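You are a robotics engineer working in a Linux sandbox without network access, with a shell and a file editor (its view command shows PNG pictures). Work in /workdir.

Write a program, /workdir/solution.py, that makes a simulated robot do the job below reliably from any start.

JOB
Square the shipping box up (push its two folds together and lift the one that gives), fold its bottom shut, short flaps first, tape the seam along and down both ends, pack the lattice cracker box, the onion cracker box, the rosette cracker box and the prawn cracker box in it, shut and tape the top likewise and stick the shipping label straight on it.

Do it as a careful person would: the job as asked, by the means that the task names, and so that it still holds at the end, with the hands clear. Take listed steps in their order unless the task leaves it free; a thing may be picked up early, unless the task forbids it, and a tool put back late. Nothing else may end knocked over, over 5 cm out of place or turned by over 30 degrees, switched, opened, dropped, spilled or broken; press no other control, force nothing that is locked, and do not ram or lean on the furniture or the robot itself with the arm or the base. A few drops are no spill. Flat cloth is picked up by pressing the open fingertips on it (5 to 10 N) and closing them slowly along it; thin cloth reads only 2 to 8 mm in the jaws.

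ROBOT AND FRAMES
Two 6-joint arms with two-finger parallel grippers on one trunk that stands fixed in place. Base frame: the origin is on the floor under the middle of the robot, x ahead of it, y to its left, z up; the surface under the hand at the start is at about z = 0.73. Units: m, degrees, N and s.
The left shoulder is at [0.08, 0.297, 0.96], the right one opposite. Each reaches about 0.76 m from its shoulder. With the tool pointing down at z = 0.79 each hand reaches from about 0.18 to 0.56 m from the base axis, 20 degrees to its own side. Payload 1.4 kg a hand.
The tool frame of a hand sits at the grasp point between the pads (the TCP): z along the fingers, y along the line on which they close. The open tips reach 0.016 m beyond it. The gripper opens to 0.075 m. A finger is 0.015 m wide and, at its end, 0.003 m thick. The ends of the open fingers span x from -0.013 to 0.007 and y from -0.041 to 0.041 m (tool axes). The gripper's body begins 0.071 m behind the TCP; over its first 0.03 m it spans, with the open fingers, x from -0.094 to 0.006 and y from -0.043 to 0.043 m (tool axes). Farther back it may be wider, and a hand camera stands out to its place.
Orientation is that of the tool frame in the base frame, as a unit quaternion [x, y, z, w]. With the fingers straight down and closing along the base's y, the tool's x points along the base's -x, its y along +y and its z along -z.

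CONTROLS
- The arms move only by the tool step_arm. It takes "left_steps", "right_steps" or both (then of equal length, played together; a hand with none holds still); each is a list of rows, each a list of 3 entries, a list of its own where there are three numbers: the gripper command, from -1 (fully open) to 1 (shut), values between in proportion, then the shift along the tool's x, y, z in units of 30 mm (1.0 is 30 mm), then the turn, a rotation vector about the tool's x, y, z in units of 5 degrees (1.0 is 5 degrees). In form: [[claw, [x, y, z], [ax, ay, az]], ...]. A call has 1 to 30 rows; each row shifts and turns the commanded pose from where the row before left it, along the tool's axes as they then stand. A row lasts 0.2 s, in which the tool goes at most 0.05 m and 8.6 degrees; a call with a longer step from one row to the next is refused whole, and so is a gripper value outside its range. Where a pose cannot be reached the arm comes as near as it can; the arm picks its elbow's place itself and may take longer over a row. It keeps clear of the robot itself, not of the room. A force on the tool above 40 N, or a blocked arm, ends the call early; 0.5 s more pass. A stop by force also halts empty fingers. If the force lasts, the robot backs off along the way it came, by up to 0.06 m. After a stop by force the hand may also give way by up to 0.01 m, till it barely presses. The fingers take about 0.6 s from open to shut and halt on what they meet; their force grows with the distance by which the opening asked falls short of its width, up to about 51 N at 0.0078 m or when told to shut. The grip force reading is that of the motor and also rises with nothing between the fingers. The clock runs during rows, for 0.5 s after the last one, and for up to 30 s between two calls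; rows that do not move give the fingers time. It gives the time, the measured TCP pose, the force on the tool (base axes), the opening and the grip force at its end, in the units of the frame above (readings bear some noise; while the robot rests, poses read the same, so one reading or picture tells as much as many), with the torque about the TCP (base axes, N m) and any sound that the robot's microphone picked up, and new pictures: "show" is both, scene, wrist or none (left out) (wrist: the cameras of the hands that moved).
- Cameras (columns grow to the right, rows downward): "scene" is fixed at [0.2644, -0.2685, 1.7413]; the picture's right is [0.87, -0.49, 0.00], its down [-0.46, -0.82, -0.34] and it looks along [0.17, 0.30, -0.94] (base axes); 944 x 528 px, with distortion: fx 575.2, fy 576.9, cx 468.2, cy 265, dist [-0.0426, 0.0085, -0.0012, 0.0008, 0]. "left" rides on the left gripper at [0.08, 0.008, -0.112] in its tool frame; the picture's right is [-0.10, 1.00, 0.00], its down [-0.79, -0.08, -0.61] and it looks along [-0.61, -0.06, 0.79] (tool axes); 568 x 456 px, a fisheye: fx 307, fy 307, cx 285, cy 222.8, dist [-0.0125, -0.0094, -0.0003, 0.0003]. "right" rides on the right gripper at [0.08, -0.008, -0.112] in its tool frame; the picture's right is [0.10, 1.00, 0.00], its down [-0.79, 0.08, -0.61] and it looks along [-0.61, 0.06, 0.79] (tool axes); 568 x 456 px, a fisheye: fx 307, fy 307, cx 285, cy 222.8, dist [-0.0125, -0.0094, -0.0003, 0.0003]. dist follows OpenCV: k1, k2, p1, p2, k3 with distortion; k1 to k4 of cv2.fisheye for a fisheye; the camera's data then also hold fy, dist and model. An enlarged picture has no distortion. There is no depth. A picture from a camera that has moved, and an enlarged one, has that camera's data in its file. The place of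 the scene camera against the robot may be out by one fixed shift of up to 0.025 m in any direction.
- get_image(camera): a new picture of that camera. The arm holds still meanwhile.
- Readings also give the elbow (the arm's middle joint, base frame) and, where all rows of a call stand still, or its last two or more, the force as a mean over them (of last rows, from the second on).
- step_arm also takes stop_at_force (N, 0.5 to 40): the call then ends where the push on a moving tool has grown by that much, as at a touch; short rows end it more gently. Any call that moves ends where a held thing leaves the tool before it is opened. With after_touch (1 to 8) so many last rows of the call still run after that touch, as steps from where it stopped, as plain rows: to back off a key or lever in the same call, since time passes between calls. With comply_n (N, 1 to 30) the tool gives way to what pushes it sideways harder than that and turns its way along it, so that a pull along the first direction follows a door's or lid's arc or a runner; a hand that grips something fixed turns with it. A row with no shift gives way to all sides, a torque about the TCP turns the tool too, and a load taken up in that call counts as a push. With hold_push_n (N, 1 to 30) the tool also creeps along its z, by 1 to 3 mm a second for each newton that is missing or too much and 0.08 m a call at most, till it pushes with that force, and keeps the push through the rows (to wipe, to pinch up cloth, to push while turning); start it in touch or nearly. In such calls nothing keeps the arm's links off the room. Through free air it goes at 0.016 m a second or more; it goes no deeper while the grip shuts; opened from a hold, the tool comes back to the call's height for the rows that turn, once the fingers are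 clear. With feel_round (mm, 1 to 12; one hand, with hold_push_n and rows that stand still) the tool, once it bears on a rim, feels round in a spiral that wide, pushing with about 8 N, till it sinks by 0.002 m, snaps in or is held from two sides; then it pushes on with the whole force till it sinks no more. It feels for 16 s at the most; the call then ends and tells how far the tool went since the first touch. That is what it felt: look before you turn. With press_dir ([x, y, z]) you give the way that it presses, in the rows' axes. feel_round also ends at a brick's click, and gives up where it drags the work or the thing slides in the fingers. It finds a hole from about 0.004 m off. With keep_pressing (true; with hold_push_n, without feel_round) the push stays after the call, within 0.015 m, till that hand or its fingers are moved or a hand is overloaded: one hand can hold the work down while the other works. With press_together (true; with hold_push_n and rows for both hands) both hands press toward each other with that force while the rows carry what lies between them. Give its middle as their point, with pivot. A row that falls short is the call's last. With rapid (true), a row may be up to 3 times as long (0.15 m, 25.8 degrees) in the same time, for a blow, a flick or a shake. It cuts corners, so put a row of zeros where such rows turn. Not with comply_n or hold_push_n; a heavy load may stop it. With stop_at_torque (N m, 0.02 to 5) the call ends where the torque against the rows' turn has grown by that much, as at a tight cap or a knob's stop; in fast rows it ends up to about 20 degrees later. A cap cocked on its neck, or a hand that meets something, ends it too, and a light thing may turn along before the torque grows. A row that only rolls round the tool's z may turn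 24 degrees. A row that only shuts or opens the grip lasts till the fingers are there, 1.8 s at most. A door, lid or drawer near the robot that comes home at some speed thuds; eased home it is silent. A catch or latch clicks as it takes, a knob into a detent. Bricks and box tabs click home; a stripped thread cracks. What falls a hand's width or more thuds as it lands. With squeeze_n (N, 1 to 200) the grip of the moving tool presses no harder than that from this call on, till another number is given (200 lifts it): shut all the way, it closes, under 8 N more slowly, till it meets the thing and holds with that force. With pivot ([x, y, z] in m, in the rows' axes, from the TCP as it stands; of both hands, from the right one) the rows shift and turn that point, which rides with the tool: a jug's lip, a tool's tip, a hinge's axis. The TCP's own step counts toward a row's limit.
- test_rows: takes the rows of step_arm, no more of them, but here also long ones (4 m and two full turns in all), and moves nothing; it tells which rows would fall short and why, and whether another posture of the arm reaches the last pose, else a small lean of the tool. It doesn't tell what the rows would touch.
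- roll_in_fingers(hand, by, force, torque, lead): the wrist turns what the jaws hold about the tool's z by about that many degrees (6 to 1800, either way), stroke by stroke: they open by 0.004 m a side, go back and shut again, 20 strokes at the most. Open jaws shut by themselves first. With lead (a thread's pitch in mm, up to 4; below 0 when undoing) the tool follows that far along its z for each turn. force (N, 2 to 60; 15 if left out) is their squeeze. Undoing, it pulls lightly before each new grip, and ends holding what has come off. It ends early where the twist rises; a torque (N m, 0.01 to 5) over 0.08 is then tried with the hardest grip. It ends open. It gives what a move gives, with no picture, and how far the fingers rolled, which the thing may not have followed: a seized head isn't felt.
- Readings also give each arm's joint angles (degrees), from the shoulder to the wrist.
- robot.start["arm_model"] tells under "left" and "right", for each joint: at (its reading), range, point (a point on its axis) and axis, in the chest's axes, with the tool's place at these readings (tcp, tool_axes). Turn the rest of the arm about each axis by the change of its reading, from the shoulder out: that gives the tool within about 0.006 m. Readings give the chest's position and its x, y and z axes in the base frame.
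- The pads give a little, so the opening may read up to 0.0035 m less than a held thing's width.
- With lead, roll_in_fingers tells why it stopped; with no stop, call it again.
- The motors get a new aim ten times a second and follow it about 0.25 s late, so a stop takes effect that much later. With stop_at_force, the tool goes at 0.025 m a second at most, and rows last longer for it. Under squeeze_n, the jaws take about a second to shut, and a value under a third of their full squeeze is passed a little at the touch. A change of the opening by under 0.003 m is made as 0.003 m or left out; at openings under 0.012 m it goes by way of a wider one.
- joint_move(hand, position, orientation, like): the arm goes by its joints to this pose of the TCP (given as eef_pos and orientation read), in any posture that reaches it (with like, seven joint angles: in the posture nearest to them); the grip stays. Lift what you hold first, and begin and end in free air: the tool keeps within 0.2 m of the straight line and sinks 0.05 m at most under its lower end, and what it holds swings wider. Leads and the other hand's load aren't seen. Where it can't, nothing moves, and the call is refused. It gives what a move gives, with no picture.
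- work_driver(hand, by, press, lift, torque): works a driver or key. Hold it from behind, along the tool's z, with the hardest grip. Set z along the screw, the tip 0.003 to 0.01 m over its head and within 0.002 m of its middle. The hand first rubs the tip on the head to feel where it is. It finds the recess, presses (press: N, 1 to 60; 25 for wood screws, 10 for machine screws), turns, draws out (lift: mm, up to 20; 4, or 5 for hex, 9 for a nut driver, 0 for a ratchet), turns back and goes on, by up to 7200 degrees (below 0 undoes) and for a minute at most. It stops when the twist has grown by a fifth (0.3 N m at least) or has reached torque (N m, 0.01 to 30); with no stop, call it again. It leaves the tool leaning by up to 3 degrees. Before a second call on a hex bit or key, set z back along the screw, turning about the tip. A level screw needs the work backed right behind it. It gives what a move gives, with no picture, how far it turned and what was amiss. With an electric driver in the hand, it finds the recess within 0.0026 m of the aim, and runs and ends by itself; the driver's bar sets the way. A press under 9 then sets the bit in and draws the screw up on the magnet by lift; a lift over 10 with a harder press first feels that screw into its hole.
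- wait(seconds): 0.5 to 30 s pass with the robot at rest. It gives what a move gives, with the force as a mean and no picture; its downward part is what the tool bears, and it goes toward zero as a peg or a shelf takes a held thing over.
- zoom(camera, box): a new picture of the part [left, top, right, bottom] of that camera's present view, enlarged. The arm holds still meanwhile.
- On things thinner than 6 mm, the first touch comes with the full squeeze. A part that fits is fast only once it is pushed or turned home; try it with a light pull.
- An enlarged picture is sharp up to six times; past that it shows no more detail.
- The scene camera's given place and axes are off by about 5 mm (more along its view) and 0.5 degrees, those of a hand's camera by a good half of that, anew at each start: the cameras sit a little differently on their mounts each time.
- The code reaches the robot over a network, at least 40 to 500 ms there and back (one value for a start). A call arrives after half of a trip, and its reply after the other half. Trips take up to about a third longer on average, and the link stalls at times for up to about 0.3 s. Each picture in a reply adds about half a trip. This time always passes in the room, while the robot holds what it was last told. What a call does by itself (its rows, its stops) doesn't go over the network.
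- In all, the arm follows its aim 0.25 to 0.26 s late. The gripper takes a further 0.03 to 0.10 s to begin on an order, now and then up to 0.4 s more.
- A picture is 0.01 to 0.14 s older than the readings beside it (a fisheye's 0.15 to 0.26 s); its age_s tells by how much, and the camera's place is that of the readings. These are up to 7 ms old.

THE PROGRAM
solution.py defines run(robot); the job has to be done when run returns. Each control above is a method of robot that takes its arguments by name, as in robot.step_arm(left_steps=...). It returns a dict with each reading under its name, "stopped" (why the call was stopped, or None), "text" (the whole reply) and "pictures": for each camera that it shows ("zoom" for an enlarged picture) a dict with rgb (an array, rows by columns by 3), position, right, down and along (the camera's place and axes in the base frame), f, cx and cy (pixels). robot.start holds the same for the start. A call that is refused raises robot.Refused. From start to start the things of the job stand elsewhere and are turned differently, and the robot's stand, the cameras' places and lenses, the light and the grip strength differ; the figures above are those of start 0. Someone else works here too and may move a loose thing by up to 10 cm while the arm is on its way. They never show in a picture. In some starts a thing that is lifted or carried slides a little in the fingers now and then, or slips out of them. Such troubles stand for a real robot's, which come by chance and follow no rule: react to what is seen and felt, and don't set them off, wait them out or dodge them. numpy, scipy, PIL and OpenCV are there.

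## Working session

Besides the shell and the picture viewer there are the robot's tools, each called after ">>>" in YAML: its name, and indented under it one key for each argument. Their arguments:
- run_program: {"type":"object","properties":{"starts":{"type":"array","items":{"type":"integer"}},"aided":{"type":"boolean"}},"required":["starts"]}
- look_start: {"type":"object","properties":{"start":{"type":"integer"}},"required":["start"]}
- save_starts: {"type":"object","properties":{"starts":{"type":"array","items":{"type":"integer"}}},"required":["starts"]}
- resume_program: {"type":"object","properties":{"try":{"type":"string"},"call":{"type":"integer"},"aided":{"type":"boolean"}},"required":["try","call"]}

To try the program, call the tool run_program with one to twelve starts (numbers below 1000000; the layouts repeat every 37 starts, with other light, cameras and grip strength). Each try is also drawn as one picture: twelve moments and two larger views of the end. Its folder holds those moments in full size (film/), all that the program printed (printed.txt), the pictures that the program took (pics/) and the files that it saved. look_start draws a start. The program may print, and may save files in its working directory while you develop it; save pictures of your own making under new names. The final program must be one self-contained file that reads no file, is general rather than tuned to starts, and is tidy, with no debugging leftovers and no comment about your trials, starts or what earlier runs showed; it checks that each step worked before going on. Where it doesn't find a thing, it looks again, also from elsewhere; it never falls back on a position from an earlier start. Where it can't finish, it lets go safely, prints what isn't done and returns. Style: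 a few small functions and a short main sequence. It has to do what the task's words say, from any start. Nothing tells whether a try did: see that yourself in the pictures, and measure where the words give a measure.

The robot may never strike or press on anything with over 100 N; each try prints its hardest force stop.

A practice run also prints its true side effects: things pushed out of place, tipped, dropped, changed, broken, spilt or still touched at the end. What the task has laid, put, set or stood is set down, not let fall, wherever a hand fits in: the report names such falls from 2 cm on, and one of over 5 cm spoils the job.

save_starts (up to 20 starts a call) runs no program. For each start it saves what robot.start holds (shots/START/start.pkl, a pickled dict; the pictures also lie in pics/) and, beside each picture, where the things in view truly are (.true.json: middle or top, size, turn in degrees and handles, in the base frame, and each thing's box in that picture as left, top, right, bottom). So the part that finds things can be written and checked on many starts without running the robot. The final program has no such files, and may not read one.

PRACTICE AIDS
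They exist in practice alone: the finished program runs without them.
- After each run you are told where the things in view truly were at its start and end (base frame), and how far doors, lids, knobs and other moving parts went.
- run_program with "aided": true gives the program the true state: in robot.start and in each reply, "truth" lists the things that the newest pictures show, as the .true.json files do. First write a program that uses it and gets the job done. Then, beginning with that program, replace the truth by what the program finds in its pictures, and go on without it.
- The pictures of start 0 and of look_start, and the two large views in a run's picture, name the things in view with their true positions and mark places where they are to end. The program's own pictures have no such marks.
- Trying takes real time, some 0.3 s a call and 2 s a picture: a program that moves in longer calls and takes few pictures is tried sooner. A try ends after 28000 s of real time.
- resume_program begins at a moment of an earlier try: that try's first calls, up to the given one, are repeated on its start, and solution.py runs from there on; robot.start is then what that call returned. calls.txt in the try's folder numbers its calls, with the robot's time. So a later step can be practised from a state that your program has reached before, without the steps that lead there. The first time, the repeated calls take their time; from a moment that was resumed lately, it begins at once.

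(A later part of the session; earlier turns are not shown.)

```bash
cd /workdir; cat src/e_poses.py src/f_box.py
```

```text
# ---------------------------------------------------------------- hand poses in the box's frame
# Side 1 is the left hand and the left end of the box, side -1 the right.

STANDING, UPRIGHT, ON_END = 0.861, 0.786, 0.844
LID = 0.055


def inward(side):
    return 90 - 90 * side


def flap_grip(side, wall, angle=0., along=0.065, pitch=40):
    """A grip on the near (-1) or far (1) upper flap, by the end on this side."""
    hinge = pose((0, 0.082 * wall, 0.051), spin(0, wall * angle))
    return hinge @ pose((-side * along, 0, 0.06), down(inward(side), pitch))


def end_grip(side, angle=0.):
    """A grip on the very end of the far flap, which leaves the box's top free."""
    return flap_grip(side, 1, angle, 0.092, 74)


def on_flap(heading, angle, reach, aside, lean, tilt=0.):
    """Fingertips on the outside of the upper flap that folds toward the heading."""
    hinge = (-0.11, 0, 0.047) if heading % 180 == 0 else (-0.082, 0, 0.051)
    point = spin(2, heading) @ (hinge + spin(1, angle) @ [-0.002, 0, reach])
    return tip_at(point + aside, spin(0, tilt) @ down(heading, lean), np.interp(angle, (30, 90), (SLANTED_EDGE, STRAIGHT_EDGE)))


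def on_short_flap(side, angle, aside=0.):
    """Two fingertips, which take a short flap down into the box."""
    stages = (0, 45, 80, 100, 140, 165)
    reach, y, lean, tilt = (np.interp(angle, stages, values) for values in (
        (0.062, 0.067, 0.063, 0.061, 0.058, 0.058), (aside, aside, 0, 0.004, 0.012, 0.012),
        (28, 36, 38, 38, 24, 10), (12, 12, 7, 7, 12, 12)))
    return on_flap(inward(side), angle, reach, y * Y, lean, tilt)


def holding_short_flap(angle):
    """The right hand's shut fingers, which keep to the near half of their flap."""
    reach, y, lean = (np.interp(angle, (0, 45, 60, 95), values) for values in (
        (0.062, 0.067, 0.065, 0.054), (0, 0, -0.009, -0.02), (30, 38, 40, 48)))
    return on_flap(180, angle, reach, y * Y, lean)


def on_near_flap(angle):
    reach, x, lean = (np.interp(angle, (0, 50, 85), values) for values in ((0.062, 0.065, 0.056), (0, 0, 0.04), (22, 38, 40)))
    return on_flap(90, angle, reach, x * X, lean)


def on_far_flap(angle, width):
    """The left hand's far finger on the far flap; its other finger comes down on the near flap."""
    reach = np.interp(angle, (30, 90), (0.064, 0.06)) * toward(angle)
    return tip_at((-0.055, 0.082 - reach[1] - width / 2, 0.053 + reach[0]), down(0, 45), 0.003)


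def on_right_wall(shear):
    return tip_at((0.112, -0.08, 0.022) + 0.125 * toward(shear), down(172, 60), SLANTED_EDGE)


def on_lid(z):
    """The left hand flat on the far flap, out of the tape gun's way."""
    return tip_at((-0.02, 0.058, LID + z), down(-55, 72), STRAIGHT_EDGE)


def rolling(x, z, tilt, y=0.):
    """The gun's frame with its roller at x, y and z over the lid, and the handle leading to the left by tilt."""
    R = spin(1, -tilt) @ np.array([[0, 1, 0], [0, 0, -1], [-1, 0, 0]])
    return pose(np.array([x, y, LID + z]) - R @ ROLLER, R)


def in_box(x, y, z, lean=0.):
    """The left hand with a cracker box whose middle is at x, y, z."""
    return pose((x, y, z), spin(0, lean)) @ CRACKER_GRIP


def clamp(side, roll):
    """Shut fingers on a long wall, opposite the frame's origin; roll is their direction about the y axis."""
    e, d = -side * Y, -spin(1, roll)[:, 2]
    return tip_at(-0.082 * e, frame(0.9 * e + 0.44 * d, 0.9 * d - 0.44 * e), SLANTED_EDGE)


def at_fold(side, x):
    """In the flat box's frame: shut fingers on the table beside a fold, in two slants to choose from."""
    return tip_at((-side * x, -0.01, -0.0065), spin(0, (15, 28)) @ spin(1, -side * (16 + 2 * side)) @ down(90), STRAIGHT_EDGE)


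def pressing(arm, P):
    """In the base frame: fingertips on points, leaning as their distance from the shoulder asks."""
    d = P - arm.axis
    pitch = np.interp(length(d[..., :2]), (0.3, 0.6, 0.7), (5, 35, 55))
    return tip_at(P, down(np.degrees(np.arctan2(d[..., 1], d[..., 0])), pitch), STRAIGHT_EDGE)


def flat_hand(pitch, roll=1):
    """Fingers that point along x and close vertically."""
    return down(0, pitch) @ spin(2, 90 * roll)


LIFTING_GRIP = flap_grip(1, 1, 0, 0.05, 45)
SCOOP = [shifted(pose((0, 0.082, 0.131), spin(0, -33)) @ pose((0, -0.082, -0.131)) @ LIFTING_GRIP, d)
         for d in ((0, 0.008, 0.032), (0, 0, 0), (0, 0.005, 0), (-0.03, 0.12, -0.03))]
CRACKER_GRIP = pose((0.018, 0, 0.003), down(0, 43))
TAPING_GRIP = pose((0.04, 0, -0.004), down(180, -10))

# ---------------------------------------------------------------- the shipping box

FOOTPRINT = grid((-0.11, -0.04, 0.04, 0.11), (-0.08, 0, 0.08), [0])
LEFT, RIGHT, NEAR, FAR = range(4)


def skew(shear, wall):
    """From the middle of a sheared box to the frame that fits its near (-1) or far (1) wall."""
    return pose(0.081 * wall * (toward(shear) - Y))


def best_frame(scene, z, liked, turns, goals, outline=FOOTPRINT, but=(), enough=14):
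    """A frame for the box at which the goals are easy, as near to the liked spot as may be, and its score."""
    spots = grid(np.arange(0.26, 0.6, 0.012), np.arange(-0.34, 0.12, 0.012), liked[2] + np.array(turns))
    frames = level(spots, z)
    score = scene.rate(frames, outline, goals, but + ("box", "flat"))
    best = (np.minimum(score, enough) - length((spots - liked) * [25, 25, 0.12])).argmax()
    return frames[best], score[best]


class Box:
    """The opened box: the frame of its middle, its shear, and the angles of its upper and lower flaps."""

    def __init__(self, scene, T, shear):
        self.scene, self.rig, self.T, self.shear = scene, scene.rig, T, shear
        self.upper, self.lower = np.zeros((2, 4))
        self.grip = None
        scene.box = self

    def wall(self, wall):
        return self.T @ skew(self.shear, wall)

    def faces(self):
        return carton(self.shear, self.upper, self.lower)

    def blocks(self):
        return [(pose(middle, frame(np.cross(a, b), a)), np.array([length(a), length(b), 0.002]))
                for middle, a, b in moved(self.T, self.faces())]

    def look(self, reach=0.015, shear=2, bend=5):
        """Corrects the frame, the shear and the upper flaps from pictures; returns how far the box is from where it was."""
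        views, before = self.scene.views(self.T[:3, 3]), self.T
        for lost in (False, True):
            if lost:
                spots = grid(*[np.arange(-0.13, 0.13, 0.013)] * 2, range(-40, 41, 8)) + self.T[:3, 3] * [1, 1, 0]
                spot, _ = search(views, model((moved(pose(R=self.T[:3, :3]), self.faces()), "card")), self.T[2, 3], spots)
                self.T, reach = level(spot, self.T[2, 3]) @ pose(R=self.T[:3, :3]), 0.02
            near = self.wall(-1)
            fit = Fit(lambda x: moved(nudged(near, x[:6]) @ skew(x[6], 1), carton(x[6], x[7:], self.lower)), ["card"] * 12,
                      np.r_[np.zeros(6), self.shear, self.upper],
                      np.r_[1, 1, 400 * reach, reach, reach, 0.003, shear, np.broadcast_to(bend, 4)], views, reach)
            if fit.share > 0.5:
                self.shear, self.upper = fit.x[6], fit.x[7:]
                self.T = nudged(near, fit.x[:6] * [0, 0, 1, 1, 1, 0]) @ skew(self.shear, 1)
                return length(self.T[:3, 3] - before[:3, 3])
        raise Trouble("the box is not where it should be")

    def take(self, arm, wall, grip):
        """Grips the near or far upper flap; grip gives the hand's pose for the flap's angle."""
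        def goal():
            return self.wall(wall) @ grip(self.upper[FAR if wall > 0 else NEAR])

        for _ in range(4):
            self.scene.transit(arm, raised(backed(goal(), 0.07), 0.03), 0.06)
            if self.look() > 0.02:
                continue
            self.rig.settle({arm: raised(backed(goal(), 0.045), 0.012)}, tries=1)
            self.rig.settle({arm: goal()})
            self.rig.grip(arm, 0, 4, squeeze_n=200)
            if arm.width > 0.001:
                return self.hold(arm, wall)
            self.leave(arm)
        raise Trouble("the %s hand got no grip on the flap" % arm.name)

    def hold(self, arm, wall):
        self.grip = arm, wall, inverse(self.wall(wall)) @ arm.pose

    def leave(self, arm):
        self.rig.grip(arm, 0.052, 2)
        self.rig.go({arm: [backed(arm.pose, 0.06), raised(backed(arm.pose, 0.08), 0.035)]})

    def carry(self, goal, lift=0.006):
        """Takes the box by the flap that is held to a new frame, with its lowest edge lift above the table."""
        arm, wall, grip = self.grip
        grip, faces = skew(self.shear, wall) @ grip, self.faces()
        corners = (grid([1], (-1, 1), (-1, 1)) @ faces).reshape(-1, 3)
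        way = [blend(self.T, goal, share) for share in np.linspace(0, 1, 7)]
        way = [raised(B, TABLE + lift - place(B, corners)[:, 2].min()) for B in way]
        arm.carry(None, 1.2, inverse(grip)[:3, 3])
        for stage in (way[:3], way[3:5], way[5:]):
            self.rig.go({arm: [B @ grip for B in stage]}, learn=0.6, speed=0.015, turn=5)
        arm.carry(None)
        self.rig.settle({arm: goal @ grip}, learn=0.6)
        check(arm.width > 0.001, "the box slipped out of the %s hand" % arm.name)
        self.T = raised(goal, 0)


# ---------------------------------------------------------------- squaring up

FLAT_OUTLINE = grid(np.linspace(-0.19, 0.19, 7), np.linspace(-0.13, 0.13, 5), [0])


def opening_goals(rig):
    opened = pose((-0.02, 0, 0)) @ LYING @ skew(2, -1) @ skew(22, 1) @ skew(22, 1)
    return [(rig.left, (at_fold(1, 0.214), 20 * X - 6 * Z)), (rig.right, at_fold(-1, 0.22)),
            (rig.right, shifted(at_fold(-1, 0.06), 0.16 * Z))] + [(rig.left, opened @ T) for T in SCOOP]


def flat_spot(scene, but=()):
    here = spot_of(scene.at["flat"])
    liked = (*here[:2], np.clip(wrapped(here[2] + 90), -20, 15) - 90)
    return best_frame(scene, 0.7365, liked, range(-42, 43, 6), opening_goals(scene.rig), FLAT_OUTLINE, but, 12)


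def next_slide(scene, goal):
    """The best stage on the flat box's way to the goal, and the points at which the hands press on it for that."""
    F, rig, blocks = scene.at["flat"], scene.rig, scene.blocks("flat")
    way = spot_of(goal) - spot_of(F)
    way[2] = wrapped(way[2])
    steps = np.vstack([way, grid(*[np.arange(-0.12, 0.13, 0.02)] * 2, range(-36, 37, 9))])
    frames = level(spot_of(F) + steps * np.linspace(0, 1, 4)[:, None, None], F[2, 3])
    room = np.array([scene.rate(stage, FLAT_OUTLINE, [], ("flat",)) for stage in frames])
    fine = (room.min(0) > min(2, room[0, 0] - 3)) & (np.abs(steps) < (0.15, 0.15, 40)).all(1)
    points = grid((-0.15, -0.08, 0.08, 0.15), (-0.08, 0, 0.08), [0.004])
    for i in np.argsort(length((steps - way) * [1, 1, 0.003]) + ~fine)[:200]:
        P = place(frames[:, i], points)
        easy = [np.minimum(arm.ease(pose(), pressing(arm, P), blocks, 0.02).min(0), 10) for arm in rig.arms]
        score = np.minimum(easy[0][:, None], easy[1]) * ((P[:, :, None, 1] - P[:, None, :, 1]).min(0) > 0.12)
        if score.max() > 4:
            pair = np.unravel_index((score + 15 * length(points[:, None] - points) * (score > 4)).argmax(), score.shape)
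            return frames[1:, i], dict(zip(rig.arms, points[list(pair)]))
    raise Trouble("the flat box cannot be slid to where it can be opened")


def slide_flat(scene):
    """Slides the flat box, under two pressing hands, to where there is room to open it and to lift it."""
    rig = scene.rig
    goal, best = flat_spot(scene)
    for _ in range(9):
        if scene.rate(scene.at["flat"][None], FLAT_OUTLINE, opening_goals(rig), ("flat",))[0] > min(6, best - 4):
            return
        frames, points = next_slide(scene, goal)

        def hands(F, z=0., force=0.):
            return {arm: (raised(pressing(arm, place(F, point)), z), -force * Z) for arm, point in points.items()}

        for arm, (T, _) in hands(scene.at["flat"], 0.04).items():
            scene.transit(arm, T, 0.02)
        if scene.recheck("flat") > 0.02:
            continue
        rig.go(hands(scene.at["flat"], 0, 5), speed=0.01)
        for F in (*frames, frames[-1]):
            rig.go(hands(F, 0, 5), learn=0.6, touching=rig.arms, speed=0.01)
        rig.go({arm: [arm.pose, raised(arm.pose, 0.06)] for arm in rig.arms}, speed=0.015)
        scene.at["flat"] = frames[-1]
        scene.recheck("flat")


def unfold(scene):
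    """Pushes the flat box's two folds together and lifts the right one, so that the box stays a little open."""
    rig, (left, right) = scene.rig, scene.rig.arms
    for _ in range(3):
        slide_flat(scene)
        F = scene.at["flat"]
        pin, pusher = (arm.easiest(F, at_fold(arm.side, 0.217), scene.blocks("flat"), 0)[0] for arm in rig.arms)
        scene.transit(left, F @ raised(pin, 0.05), 0)
        scene.transit(right, F @ raised(pusher, 0.05), 0)
        if scene.recheck("flat") < 0.02:
            break
    F = scene.at["flat"]
    rig.settle({left: raised(pin, 0.02), right: raised(pusher, 0.02)}, F)
    rig.go({left: raised(pin, -0.014), right: raised(pusher, -0.014)}, F, speed=0.015)
    pin, pusher = (pose((inverse(F) @ arm.pose)[:3, 3], T[:3, :3]) for arm, T in ((left, pin), (right, pusher)))

    def push(stages):
        """Stages are the force and the height of the right hand; returns how far that is from where it landed."""
        rig.go({left: [(pin, 0.9 * max(force, 3) * X - 6 * Z) for force, _ in stages],
                right: [(shifted(pusher, (x + 0.016 * (force == 0), 0, z)), -force * X) for force, z in stages]}, F, speed=0.01)
        return (inverse(F) @ right.pose - pusher)[[0, 2], 3]

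    x = 0
    rig.go({left: [(pin, -6 * Z), (pin, 3 * X - 6 * Z)], right: [raised(pusher, 0.008), shifted(pusher, (-0.075, 0, 0.006))]}, F, speed=0.012)
    x, bias = (inverse(F) @ right.pose - pusher)[[0, 2], 3] - [0, 0.006]
    for height in (0.007, 0.005, 0.009, 0.003, 0.006, 0.008):
        for _ in range(4):
            reached, z = push([(0, height - bias), (4, height - bias)])
            bias += z - height
            if abs(z - height) < 0.001:
                break
        x = reached
        if x - push([(10, height), (12, height + 0.025), (26, height + 0.03), (24, height + 0.07)])[0] > 0.025:
            break
        push([(12, height), (0, height)])
    else:
        raise Trouble("the flat box would not open")
    arc = [shifted(pusher, (x - 0.162, 0, 0) + 0.162 * toward(angle)[[0, 2, 1]]) for angle in (55, 80, 60, 45, 28)]
    rig.go({left: (pin, 4 * X - 6 * Z), right: [(T, -4 * X) for T in arc[:2]] + arc[2:]}, F, speed=0.015)
    rig.go({left: [pin, shifted(pin, (-0.02, 0, 0.1))], right: shifted(arc[-1], (0.03, 0, 0.05))}, F, speed=0.015)
    near = scene.at.pop("flat") @ pose((-0.02, 0, 0)) @ LYING @ skew(2, -1)
    box = Box(scene, near @ skew(25, 1), 25)
    box.look(0.02, 10, 2)
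    check(box.shear > 10, "the box fell flat again")
    return box


def stand_up(box):
    """Takes the lying box by the flap on top and stands it on its top flaps."""
    scene, rig, left = box.scene, box.rig, box.rig.left
    grip = LIFTING_GRIP
    goal, _ = best_frame(scene, STANDING, (0.44, -0.08, -70), range(-30, 61, 10),
                         [(left, skew(42, 1) @ grip), (left, skew(42, -1) @ flap_grip(1, -1))], FOOTPRINT @ [X, toward(42), Z])
    for _ in range(3):
        scene.transit(left, raised(box.wall(1) @ SCOOP[0], 0.05), 0.064)
        if box.look(0.015, 4, 2) < 0.02:
            break
    for T in SCOOP[:2]:
        rig.settle({left: T}, box.wall(1))
    left.jaws = 0
    rig.go({left: SCOOP[2]}, box.wall(1), hold=5, squeeze_n=6)
    rig.go({left: SCOOP[3]}, box.wall(1), speed=0.012)
    rig.grip(left, 0, squeeze_n=200)
    check(left.width > 0.001, "the left hand got no grip on the flap")
    box.shear, box.grip = 42, (left, 1, grip)
    box.T = left.pose @ inverse(skew(42, 1) @ grip)
    box.carry(goal, 0.03)
    box.leave(left)
    box.look(0.02, 10)


def square(box):
    """Bends the walls' creases well past square, so that they spring back to it."""
    rig, (left, right), B = box.rig, box.rig.arms, box.wall(-1)
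    held, start = inverse(B) @ left.pose, shifted(on_right_wall(box.shear), 0.05 * X)
    lifted = [raised(on_right_wall(shear), 0.025) for shear in (60, 90, 110, 130, 115, 95, 75, 91)]
    box.scene.transit(right, B @ raised(start, 0.025), 0)
    rig.settle({left: raised(held, 0.025)}, B)
    rig.go({right: lifted[:3]}, B, speed=0.015)
    rig.settle({left: raised(held, 0.025), right: lifted[3]}, B)
    rig.go({left: raised(held, 0.025), right: lifted[4:]}, B, speed=0.015)
    rig.settle({left: raised(held, -0.003), right: on_right_wall(91)}, B)
    rig.go({right: shifted(on_right_wall(91), 0.05 * X)}, B)
    box.shear, box.T = 80, B @ skew(80, 1)
    box.look(0.015, 8)
    check(box.shear > 62, "the box did not stay square")
```

```bash
cd /workdir; cat src/g_fold.py src/y_dev.py src/z_test2.py src/z_test3.py; ls runs | tail -5; ls runs/$(ls runs | tail -1)
```

```text
# ---------------------------------------------------------------- folding

def short_flap_spot(box, first, but=()):
    """Where the short flaps are best folded, beginning with the arm first."""
    second = box.rig.other(first)
    goals = [(second, flap_grip(second.side, -1)), (first, end_grip(first.side))] + [(box.rig.left, end_grip(1, angle)) for angle in (0, 58)]
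    for arm in box.rig.arms:
        goals += [(arm, on_short_flap(arm.side, 0)), (arm, (on_short_flap(arm.side, 60), 4 * arm.side * X - 6 * Z))]
    goals += [(arm, (on_short_flap(arm.side, 165), -4 * arm.side * X)) for arm in box.rig.arms if arm.side > 0 or arm is first]
    z = STANDING if first.side < 0 else UPRIGHT
    return best_frame(box.scene, z, (0.45, -0.08, -85), range(-21, 22, 7), goals, but=but)


def bend_short_flap(box, arm, aside=0.):
    """Bends a short flap far down into the box, so that it springs back to level."""
    rig, (other, wall, _), side = box.rig, box.grip, arm.side
    B, e, flap = box.wall(wall), side * X, LEFT if side > 0 else RIGHT
    held = inverse(B) @ other.pose

    def on(angle):
        return on_short_flap(side, angle, aside)

    box.scene.transit(arm, B @ shifted(on(0), -0.06 * e), 0.062)
    rig.go({arm: shifted(on(0), -0.02 * e)}, B, speed=0.015)
    for angle, tries in ((0, 1), (15, 3), (30, 3), (45, 3), (60, 1), (80, 1)):
        rig.settle({arm: on(angle), other: held}, B, tries, slack=0.04 if angle < 70 else 0.027)
    for _ in range(2):
        rig.go({arm: [on(110), (on(140), -2 * e), (on(166), -4 * e)], other: [held, (held, 2 * e), (held, 4 * e)]}, B, speed=0.012)
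        for _ in range(5):
            deep = shifted(on(166), (inverse(B) @ other.pose - held)[:3, 3] * [1, 1, 0])
            if (inverse(B) @ arm.pose - deep)[:3, 3] @ e < 0.002:
                break
            rig.go({arm: (deep, -4 * e), other: (held, 4 * e)}, B, 1, 0.03)
        rig.go({arm: [on(140), on(110), on(80), on(50), raised(on(30), 0.02)], other: held}, B, speed=0.02)
        box.shear, box.T, box.upper[flap] = 90, B, 88
        box.look(0.012, 3, np.where(np.arange(4) == flap, 15, 4))
        if box.upper[flap] > 78:
            return rig.go({arm: shifted(on(30), -0.05 * e + 0.02 * Z)}, B)
    raise Trouble("a short flap would not stay down")


def trap_short_flap(box):
    """Holds the right flap down on the load while the far flap swings over it."""
    rig, (left, right), B = box.rig, box.rig.arms, box.T
    held = inverse(B) @ left.pose @ inverse(end_grip(1))
    box.scene.transit(right, B @ shifted(holding_short_flap(0), 0.04 * X), 0)
    for angle in (0, 15, 30, 45, 60, 80, 97):
        rig.settle({right: holding_short_flap(angle), left: held @ end_grip(1)}, B)
    for angle in (20, 40, 60):
        rig.settle({right: holding_short_flap(97), left: held @ end_grip(1, angle)}, B)
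    rig.go({right: [holding_short_flap(80), holding_short_flap(50), shifted(holding_short_flap(30), (0.05, 0, 0.01))]}, B, speed=0.015)
    box.upper[[RIGHT, FAR]] = 86, 58


def fold_short_flaps(box, first):
    """Each short flap is pushed against a hold on the long flap that keeps the box square."""
    second, empty = box.rig.other(first), first.side < 0
    box.take(second, -1, lambda angle: flap_grip(second.side, -1, angle))
    box.carry(short_flap_spot(box, first)[0] @ skew(box.shear, 1))
    box.look()
    if empty:
        square(box)
    bend_short_flap(box, first, -0.022)
    box.take(first, 1, lambda angle: end_grip(first.side, angle))
    box.leave(second)
    if empty:
        bend_short_flap(box, second)
        box.take(second, 1, lambda angle: end_grip(1, angle))
        box.leave(first)
        held = box.rig.left.pose @ inverse(end_grip(1, box.upper[FAR]))
        for angle in (20, 40, 60):
            box.rig.settle({second: end_grip(1, angle)}, held)
        box.upper[FAR] = 58
    else:
        trap_short_flap(box)
    box.look()
    check(box.upper[[LEFT, RIGHT]].min() > 75 and box.upper[FAR] > 40, "the short flaps are not under the far flap")
    box.hold(box.rig.left, 1)


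def taping_spot(box, z, more=(), but=()):
    left, right = box.rig.arms
    gunner = with_gun(copy.copy(right), TAPING_GRIP)
    goals = [(left, end_grip(1, 58)), (left, end_grip(1, 28)), (right, on_near_flap(0)), (right, (on_near_flap(90), -11 * Z)),
             (left, on_far_flap(15, 0.06)), (left, (on_far_flap(88, 0.044), -12 * Z)), (left, (on_lid(0), -14 * Z))]
    goals += [(gunner, (rolling(x, height, tilt) @ TAPING_GRIP, np.array(force))) for x, height, tilt, force in (
        (0.145, -0.05, -15, (0, 0, 0)), (0.14, 0.03, -15, (0, 0, 0)), (0, 0.012, 0, (0, 0, -7)), (-0.09, 0.012, 50, (0, 0, -5)),
        (-0.15, -0.055, 50, (0, 0, 0)), (-0.125, -0.055, 32, (4, 0, 0)))]
    return best_frame(box.scene, z, (0.47, -0.12, -40), range(-24, 19, 6), goals + list(more), but=but + ("gun",))


def fold_long_flaps(box, spot):
    """Turns the box by its far flap, folds the near flap and ends with the left hand pressing on both."""
    scene, rig, (left, right) = box.scene, box.rig, box.rig.arms
    scene.transit(right, pose((0.3, -0.36, 0.98), down(20, 30)))
    box.carry(spot, 0.003)
    box.look()
    B = box.T
    held = inverse(B) @ left.pose @ inverse(end_grip(1, 58))
    scene.transit(right, B @ shifted(on_near_flap(0), -0.035 * Y), 0.06)
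    for near, far in ((0, 58), (15, 58), (30, 58), (42, 45), (56, 28), (72, 28), (88, 28)):
        force = min(7, near / 2) * spin(0, -near) @ Y
        rig.settle({right: (on_near_flap(near), force), left: (held @ end_grip(1, far), -0.8 * force[1] * Y)}, B, 4, 0.004, slack=0.03)
    rig.settle({right: (on_near_flap(90), -11 * Z)}, B, learn=0.7, touching=[right])
    box.leave(left)
    box.upper[[NEAR, FAR]] = 88, 27
    box.look(bend=(2, 2, 8, 8))
    check(box.upper[NEAR] > 70, "the near flap did not go down")
    B = box.T
    scene.transit(left, B @ raised(on_far_flap(15, 0.06), 0.045), 0.06)
    for angle, width in ((15, 0.06), (32, 0.06), (48, 0.05), (64, 0.044), (80, 0.044)):
        left.jaws = width
        rig.settle({left: on_far_flap(angle, width)}, B, slack=0.027)
    rig.settle({left: (on_far_flap(88, 0.044), -12 * Z)}, B, learn=0.5, touching=[left])
    T = inverse(B) @ right.pose
    rig.go({right: [T, raised(T, 0.03), shifted(T, (0, -0.06, 0.07))]}, B, speed=0.02)
    box.upper[:] = 90
    box.look(bend=(1, 1, 8, 8))
    check(box.upper.min() > 72, "the long flaps are not held down")


def with_gun(arm, grip):
    T = inverse(grip)
    arm.carry([[*place(T, HUB), 0.055], [*place(T, ROLLER), 0.022], [*place(T, -0.05 * X), 0.02]], 5, place(T, 0.11 * X), place(T, ROLLER))
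    return arm
import builtins, pickle, time as _time, traceback, io, glob
np.set_printoptions(precision=3, suppress=True, linewidth=220)
_log = open("log.txt", "w")
def log(*a, **k):
    builtins.print(*a, **k, file=_log); _log.flush()
TRUTH = {}
class Spy:
    def __init__(s, robot):
        s.r, s.start, s.Refused, s.t = robot, robot.start, robot.Refused, 0; s.note(robot.start); SPY[:] = [s]
    def note(s, r):
        for t in r.get("truth", []): TRUTH[t["name"]] = dict(t, when=s.r._n)
        s.t = r.get("time", s.t); s.last = r if "left_contact_force" in r else getattr(s, "last", None)
        if r.get("stopped"): log("  STOP", s.r._n - 1, r["stopped"][:110])
        if r.get("heard"): log(" <%s>" % r["heard"], end="")
        for l in r["text"].split("\n"):
            if "out of reach" in l: log("  SHORT", s.r._n - 1, l[:10], l[l.find(":"):][:130])
        return r
    def __getattr__(s, name):
        return lambda **k: s.note(getattr(s.r, name)(**k))
SPY = []
def now(): return "#%d" % (SPY[0].r._n - 1)
def fresh(name):
    t = TRUTH.get(name); return t if t and t["when"] >= SPY[0].r._n - 3 else None
def true_spot(name):
    if name == "flat":
        i = TRUTH.get("shipping box inside"); return i and np.r_[(np.array(i["top"]) + 0.08 * toward(i["yaw"]) + 0.045 * toward(i["yaw"] + 90))[:2], i["yaw"]]
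    t = TRUTH.get(dict(label="shipping label", gun="red tape gun").get(name, name + " cracker box"))
    if not t: return None
    if name == "gun": return np.r_[(np.array(t["centre"]) + spin(2, t["yaw"]) @ [-0.0934, -0.017, 0])[:2], t["yaw"]]
    return np.r_[t["centre"][:2], t["yaw"] + 90 * (name == "label")]
def off(name, T):
    t = true_spot(name)
    if t is None: return str(spot_of(T))
    d = spot_of(T) - t; return "%.0f,%.0f/%.0f" % (d[0] * 1000, d[1] * 1000, wrapped(d[2]))
def ints(v): return ",".join("-" if x is None else "%.0f" % x for x in v)
def sp(T): s = spot_of(T); return "(%.3f,%.3f,%.0f)" % tuple(s)
def box_truth(box):
    end = "top" if box.lower[0] > 45 else "bottom"; faces = moved(box.T, box.faces()); ang, errs = [None] * 4, []
    hinges = faces[1::3, 0] - faces[1::3, 2]
    for n in ("left", "right", "front", "back"):
        t = fresh("shipping box %s %s flap" % (n, end))
        if t:
            cand = (0, 1) if n in ("left", "right") else (2, 3); k = min(cand, key=lambda k: length(hinges[k] - t["pivot"])); ang[k] = t["now"]
            errs.append((k, hinges[k] - t["pivot"], wrapped(np.degrees(np.arctan2(*faces[3 * k + 1, 1][1::-1]) - np.arctan2(t["axis"][1], t["axis"][0])), 180)))
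    w = [t["now"] if n != "back" else 180 - t["now"] for n in ("left", "right", "back") for t in [fresh("shipping box %s wall" % n)] if t]
    e = np.mean([e[1] for e in errs], 0) * 1000 if errs else [None] * 3; y = [e[2] for e in errs if e[0] > 1]
    return "true sh %s [%s] err %s/%s" % (ints(w[:1]), ints(ang), ints(e), ints(y[:1]))
class _P(pickle.Pickler):
    def persistent_id(s, o):
        if isinstance(o, Spy): return "robot"
        if isinstance(o, type) and globals().get(o.__name__) is o: return o.__name__
def _make(cls): return cls.__new__(cls)
def save(scene, tag):
    objs = dict(scene=scene, rig=scene.rig, left=scene.rig.left, right=scene.rig.right, box=scene.box)
    def enc(v):
        for k, o in objs.items():
            if o is not None and v is o: return "@" + k
        return type(v)(map(enc, v)) if isinstance(v, (tuple, list)) else v
    n = SPY[0].r._n - 1
    pickle.dump({k: {a: enc(v) for a, v in vars(o).items() if a != "robot"} for k, o in objs.items() if o}, open(f"state_{tag}.pkl", "wb"))
    log(f"\n== {tag} call {n} t={SPY[0].t:.0f} cpu={_time.process_time():.0f}")
def restore(robot, data):
    objs = {k: _make(c) for k, c in dict(scene=Scene, rig=Rig, left=Arm, right=Arm, box=Box).items() if k in data}
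    def dec(v):
        return objs[v[1:]] if isinstance(v, str) and v[:1] == "@" else type(v)(map(dec, v)) if isinstance(v, (tuple, list)) else v
    for k, o in objs.items(): vars(o).update({a: dec(v) for a, v in data[k].items()})
    objs["rig"].robot = Spy(robot); return objs["scene"]
_find = Scene.find
def find(s, name, views, spots=None):
    ok = _find(s, name, views, spots); log(" find", name, len(views), ok and off(name, s.at[name]), end=";"); return ok
Scene.find = find
_Fit = Fit.__init__
def _init(s, *a, **k): _Fit(s, *a, **k); LAST[:] = [s]
LAST = []; Fit.__init__ = _init
_look = Box.look
def look(s, *a, **k):
    guess = copy.copy(s); name = traceback.extract_stack()[-2].name; ok = False
    try: d = _look(s, *a, **k); ok = True; return d
    finally:
        log("\n look", now(), name, sp(s.T), "mv %.0f" % (length(s.T[:3, 3] - guess.T[:3, 3]) * 1000), "sh %.0f [%s]" % (s.shear, ints(s.upper)), "%.2f/%d/%d" % (LAST[0].share, LAST[0].hits.sum(), len(LAST[0].views)), box_truth(s), "" if ok else "FAILED", end="")
        pickle.dump(dict(T=guess.T, shear=guess.shear, upper=guess.upper, lower=guess.lower, a=a, k=k, truth={n: t for n in TRUTH for t in [fresh(n)] if t},
                         views=[(v.T, v.spread, np.packbits(v.free > 0.5), v.tag) for v in LAST[0].views]), open("look_%s.pkl" % now()[1:], "wb"))
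Box.look = look
_view = Scene.view
def view(s, arm=None, *a, **k):
    v = _view(s, arm, *a, **k); name = arm.name if arm else "scene"; v.tag = (SPY[0].r._n - 1, name, s.tone.get(name, 0.)); return v
Scene.view = view
_best = best_frame
def best_frame(*a, **k):
    T, score = _best(*a, **k); log("\n spot", traceback.extract_stack()[-2].name, sp(T), "%.0f" % score, end=""); return T, score
def run(robot):
    scene = Scene(Rig(Spy(robot))); rig = scene.rig
    try:
        scene.survey(); log("\n", [(n, off(n, T)) for n, T in scene.at.items()]); save(scene, "survey")
        box = unfold(scene); save(scene, "open")
        stand_up(box); save(scene, "stand")
        fold_short_flaps(box, rig.right); save(scene, "short")
        fold_long_flaps(box, taping_spot(box, STANDING)[0]); save(scene, "long")
    except Exception: log("\n", now(), traceback.format_exc()[-500:]); scene.view()
def run(robot):
    scene = Scene(Rig(Spy(robot))); rig = scene.rig; left, right = rig.arms
    def F():
        scene.view(); return level(true_spot("flat"), 0.7365)
    try:
        B = F(); log(sp(B)); blocks = [(pose((0.5, 0, TABLE)), np.array([1, 1, 0.04]))]
        G = {}
        for arm in rig.arms:
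            p = place(B, (-0.13 * arm.side, 0, 0.004)); d = p - arm.axis; az = np.degrees(np.arctan2(d[1], d[0]))
            G[arm] = inverse(B) @ tip_at(p, down(az, np.interp(length(d[:2]), (0.3, 0.6), (5, 35))), STRAIGHT_EDGE)
            rig.transit(arm, raised(B @ G[arm], 0.05), blocks, 0.04)
        rig.settle({a: raised(G[a], 0.015) for a in G}, B)
        for f, to in ((5, (0.06, 0, 0)), (5, (0, 0, 20)), (8, (-0.05, 0.03, -30))):
            rig.go({a: (G[a], -f * Z) for a in G}, B, 0.5, touching=rig.arms, speed=0.01); C = level(spot_of(B) + to, 0.7365); log("goal", sp(C))
            for k in (0.33, 0.67, 1, 1):
                e = rig.go({a: (G[a], -f * Z) for a in G}, blend(B, C, k), 0.7, touching=rig.arms, speed=0.01)
                T = F(); log(" ", k, "%.3f" % e, sp(T), [((inverse(T) @ a.pose - G[a])[:3, 3] * 1000).round() for a in G], robot_forces())
            B = C
        rig.go({a: raised(G[a], 0.05) for a in G}, B)
    except Exception: log("\n", now(), traceback.format_exc()[-500:]); scene.view()
def robot_forces(): return [np.round(SPY[0].last[h + "_contact_force"]) for h in ("left", "right")]
087_start0
087_start19
087_start25
087_start29
087_start3
calls.txt
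film
film.png
log.txt
pics
printed.txt
solution.py
state_survey.pkl
```

```bash
cd /workdir; for s in 25 3 0; do echo "--- $s"; cut -c1-420 runs/087_start$s/log.txt | tail -32; done
```

```text
--- 25
 find leaflet 1 [ 0.774 -0.032 -5.796]; find flat 1 3,5/1; find label 1 2,11/-0; find gun 1 [ 0.608 -0.465  9.487]; find lattice 1 False; find onion 1 -2,4/0; find rosette 1 2,13/1; find prawn 1 4,11/-0; find lattice 13 False; find lattice 3 -7,9/-0;
 [('table', '[ 0.716 -0.109  0.878]'), ('leaflet', '[ 0.759 -0.025 -5.263]'), ('flat', '-2,7/1'), ('label', '-12,12/1'), ('gun', '13,6/3'), ('onion', '-12,9/1'), ('rosette', '-8,10/1'), ('prawn', '-9,10/1'), ('lattice', '-9,9/1')]

== survey call 47 t=140 cpu=29

 spot flat_spot (0.500,-0.124,-95) 14 find flat 2 -2,7/1; find flat 2 -3,8/1; find flat 3 -3,8/1;
 look #78 unfold (0.516,-0.102,-92) mv 5 sh 26 [1,0,-0,0] 0.87/182/3 true sh 25 [0,-0,0,0] err -4,7,2/1 
== open call 78 t=208 cpu=34

 spot stand_up (0.464,-0.064,-70) 17
 look #83 stand_up (0.515,-0.102,-92) mv 1 sh 27 [1,0,-0,1] 0.78/138/3 true sh 25 [0,-0,0,0] err -4,7,3/1 
 look #99 stand_up (0.466,-0.078,-68) mv 14 sh 42 [-2,1,-0,3] 0.77/84/2 true sh 40 [0,-0,0,1] err -1,1,0/2 
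== stand call 99 t=248 cpu=37

 look #102 take (0.465,-0.077,-69) mv 1 sh 42 [-2,1,-0,0] 0.68/70/2 true sh 40 [0,-0,0,1] err -2,2,0/1 
 spot short_flap_spot (0.452,-0.064,-92) 15
 look #112 fold_short_flaps (0.419,-0.118,-95) mv 7 sh 40 [-3,1,-2,1] 0.57/66/2 true sh 39 [-1,-0,-0,1] err -1,-1,-2/-2 
 look #125 square (0.448,-0.072,-92) mv 3 sh 75 [-2,0,-1,-1] 0.80/113/3 true sh 75 [-1,1,-1,1] err -4,6,-1/1 
 look #145 bend_short_flap (0.446,-0.059,-94) mv 10 sh 88 [-1,88,0,-2] 0.63/52/3 true sh 85 [-1,154,-0,-1] err -3,11,-0/1 
 #146 aims.items()}, options)
  File "solution.py", line 333, in send
    T = np.array([arm.as_read(aim) for aim in [arm.aim] + way])
                  ~~~~~~~~~~~^^^^^
  File "solution.py", line 230, in as_read
    check(self.margin(T) > -15, "the %s hand cannot reach far enough" % self.name)
    ~~~~~^^^^^^^^^^^^^^^^^^^^^^^^^^^^^^^^^^^^^^^^^^^^^^^^^^^^^^^^^^^^^^^^^^^^^^^^^
  File "solution.py", line 26, in check
    raise Trouble(complaint)
<run_path>.Trouble: the right hand cannot reach far enough

--- 3
 find leaflet 1 [ 0.724 -0.125  6.456]; find flat 1 -14,13/1; find label 1 -5,12/0; find gun 1 [ 0.481 -0.469  0.77 ]; find lattice 1 -9,8/0; find onion 1 -12,5/1; find rosette 1 -9,12/1; find prawn 1 -7,17/0;
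 [('table', '[ 0.665 -0.127 -0.29 ]'), ('leaflet', '[ 0.714 -0.133  4.89 ]'), ('flat', '-4,-3/-1'), ('label', '-4,-3/0'), ('gun', '2,-8/3'), ('lattice', '-3,-1/-1'), ('onion', '-2,-1/-1'), ('rosette', '-3,-3/-0'), ('prawn', '-1,-2/0')]

== survey call 41 t=96 cpu=27

 spot flat_spot (0.500,-0.124,-69) 8 find flat 2 -4,-4/-0; find flat 2 -4,-4/0; find flat 2 -4,-4/-0; find flat 2 -3,-4/0; find flat 2 -3,-4/0; find flat 2 -4,-4/0; find flat 2 -4,-4/-0; find flat 2 -3,-3/0; find flat 2 -3,-3/0; find flat 2 -5,-5/-0; find flat 2 -5,-5/-1; find flat 2 -3,-3/0; find flat 2 -3,-3/0; find flat 2 -4,-4/-0; find flat 2 -4,-4/-1; find flat 2 -4,-5/-0; find flat 2 -4,-5/-1; find flat 2 -4,-5

 #157 play
    done = self.send({arm: way[:30] for arm, way in aims.items()}, options)
  File "solution.py", line 348, in send
    check("left the tool" in reply["stopped"], reply["stopped"])
    ~~~~~^^^^^^^^^^^^^^^^^^^^^^^^^^^^^^^^^^^^^^^^^^^^^^^^^^^^^^^
  File "solution.py", line 26, in check
    raise Trouble(complaint)
<run_path>.Trouble: stopped in row 2 (left hand): the force on the tool passed its limit at 40 N (the readings are from after the stop); the commanded pose is now the measured one

--- 0
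 find leaflet 1 [ 0.722 -0.115 -0.757]; find flat 1 -1,22/-1; find label 1 6,15/179; find gun 1 False; find lattice 1 4,28/-0; find onion 1 2,25/-0; find rosette 1 9,25/-1; find prawn 1 10,23/-2;  SHORT 24 right hand : row 6 (row 6: the arm would meet the robot's body; short by 0.006 m and 5.0 degrees)
 find gun 13 12,13/-5;
 [('table', '[ 0.576 -0.118  0.144]'), ('leaflet', '[ 0.721 -0.117 -0.385]'), ('flat', '6,1/0'), ('label', '7,2/179'), ('lattice', '4,2/1'), ('onion', '3,3/0'), ('rosette', '5,3/-0'), ('prawn', '7,4/-1'), ('gun', '12,10/-3')]

== survey call 43 t=94 cpu=26

 spot flat_spot (0.428,-0.124,-114) 4 find flat 2 6,-0/-0; find flat 3 6,1/-0; find flat 3 5,1/-0; find flat 3 7,0/0; find flat 3 7,0/0; find flat 3 7,1/0; find flat 3 7,1/0; find flat 3 7,1/0; find flat 3 7,1/0; find flat 3 7,1/0; find flat 3 7,1/0; find flat 3 7,1/0; find flat 3 7,1/0; find flat 3 7,1/0; find flat 3 7,1/0; find flat 3 7,1/0; find flat 3 7,1/0; find flat 3 7,1/0; find flat 3 8,2/0;
 look #186 unfold (0.408,-0.222,-90) mv 128 sh 25 [0,0,0,0] 0.45/101/3 true sh 2 [0,0,0,0] err -3,-0,31/5 FAILED
 #186 Traceback (most recent call last):
  File "solution.py", line 1482, in run
    box = unfold(scene); save(scene, "open")
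  File "solution.py", line 1217, in unfold
    box.look(0.02, 10, 2)
    ~~~~~~~~^^^^^^^^^^^^^
  File "solution.py", line 1465, in look
    try: d = _look(s, *a, **k); ok = True; return d
             ~~~~~^^^^^^^^^^^^
  File "solution.py", line 1072, in look
    raise Trouble("the box is not where it should be")
<run_path>.Trouble: the box is not where it should be
```

```bash
cd /workdir; cat /tmp/h2.py /tmp/p1.py; ls /tmp/*.pkl; ls dev
```

```text
import os,sys,glob,json,pickle,time; os.chdir('/tmp')
from PIL import Image
exec(''.join(open(f).read() for f in sorted(glob.glob('/workdir/src/[a-x]_*.py'))))
np.set_printoptions(precision=3,suppress=True,linewidth=200)
def tile(ims,cols,w,out='/workdir/pics/a.png'):
    ims=[cv2.resize(i,(w,int(i.shape[0]*w/i.shape[1])),interpolation=cv2.INTER_AREA) for i in ims]; h=max(i.shape[0] for i in ims); o=np.zeros((h*-(-len(ims)//cols),w*cols,3),np.uint8)
    for k,i in enumerate(ims): o[k//cols*h:k//cols*h+len(i),k%cols*w:k%cols*w+w]=i
    Image.fromarray(o).save(out)
def loadpic(f):
    p=json.load(open(f[:-4]+'.json')); p['rgb']=np.array(Image.open(f).convert('RGB')); p['dist']=np.array(p.get('dist',[0]*5)); return p
def draw(view,fits=(),r=1):
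    im=np.ascontiguousarray(view.picture['rgb']).copy(); im[view.free<0.5]=im[view.free<0.5]//2+np.array([0,0,60],np.uint8)
    for f in fits:
        for e in f.edges():
            if e.view is view:
                for (u,v),o in zip(e.uv,e.outline): cv2.circle(im,(int(round(u)),int(round(v))),r,(255,0,0) if o else (0,255,255),-1)
    return im
class Fake:
    class Refused(Exception): pass
    def __init__(s,n): s.start=pickle.load(open(f'/workdir/shots/{n}/start.pkl','rb'))
    def get_image(s,camera): return s.start
    def step_arm(s,**k):
        for h in('left','right'):
            if h+'_steps' in k:
                T=pose(s.start[h+'_eef_pos'],Rotation.from_quat(s.start[h+'_orientation']).as_matrix())
                for g,d,w in k[h+'_steps']: T=T@pose(np.array(d)*0.03,Rotation.from_rotvec(np.array(w)*5,degrees=True).as_matrix())
                s.start[h+'_eef_pos']=T[:3,3]; s.start[h+'_orientation']=Rotation.from_matrix(T[:3,:3]).as_quat(); s.start[h+'_grip_width']=(1-g)*0.0375
        return s.start
exec(open('/tmp/h2.py').read())
LAY=pickle.load(open('/tmp/layouts.pkl','rb')); LAY[31]['table']=np.array([0.357,-0.38,-45]); LAY[31]['leaflet']=np.array([0.44,-0.53,-45]); LAY[36]['leaflet']=np.array([0.55,-0.42,-41])
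for n,(x,y,a) in {6:(0.037,-0.524,-14),21:(0.076,-0.527,-23),28:(0.155,-0.478,-41),31:(0.108,-0.497,-45)}.items(): LAY[n]['gun']=np.r_[(np.array([x,y,0])+spin(2,a)@[-0.0934,-0.017,0])[:2],a]
def mk(n):
    s=Scene(Rig(Fake(n))); s.at={k:level(v,THINGS[k][1]) for k,v in LAY[n].items()}; return s
/tmp/cal_out.pkl
/tmp/cams.pkl
/tmp/cmds.pkl
/tmp/ims.pkl
/tmp/layouts.pkl
/tmp/room.pkl
build.sh
calchk.py
cam.py
col.py
crop.py
e1.py
e10.py
e11.py
e12.py
e13.py
e14.py
e15.py
e16.py
e17.py
e18.py
e19.py
e2.py
e20.py
e21.py
e22.py
e23.py
e24.py
e25.py
e26.py
e27.py
e28.py
e29.py
e3.py
e30.py
e31.py
e32.py
e33.py
e34.py
e35.py
e36.py
e37.py
e38.py
e39.py
e4.py
e40.py
e5.py
e6.py
e7.py
e8.py
e9.py
fl.py
gun.py
gunshape.py
kin.py
last.sh
lb.py
lib0.py
mk.sh
mk7.sh
mont.py
pk.py
pl.py
steps.py
top.py
tp.py
vis.py
vis2.py
vk.py
```

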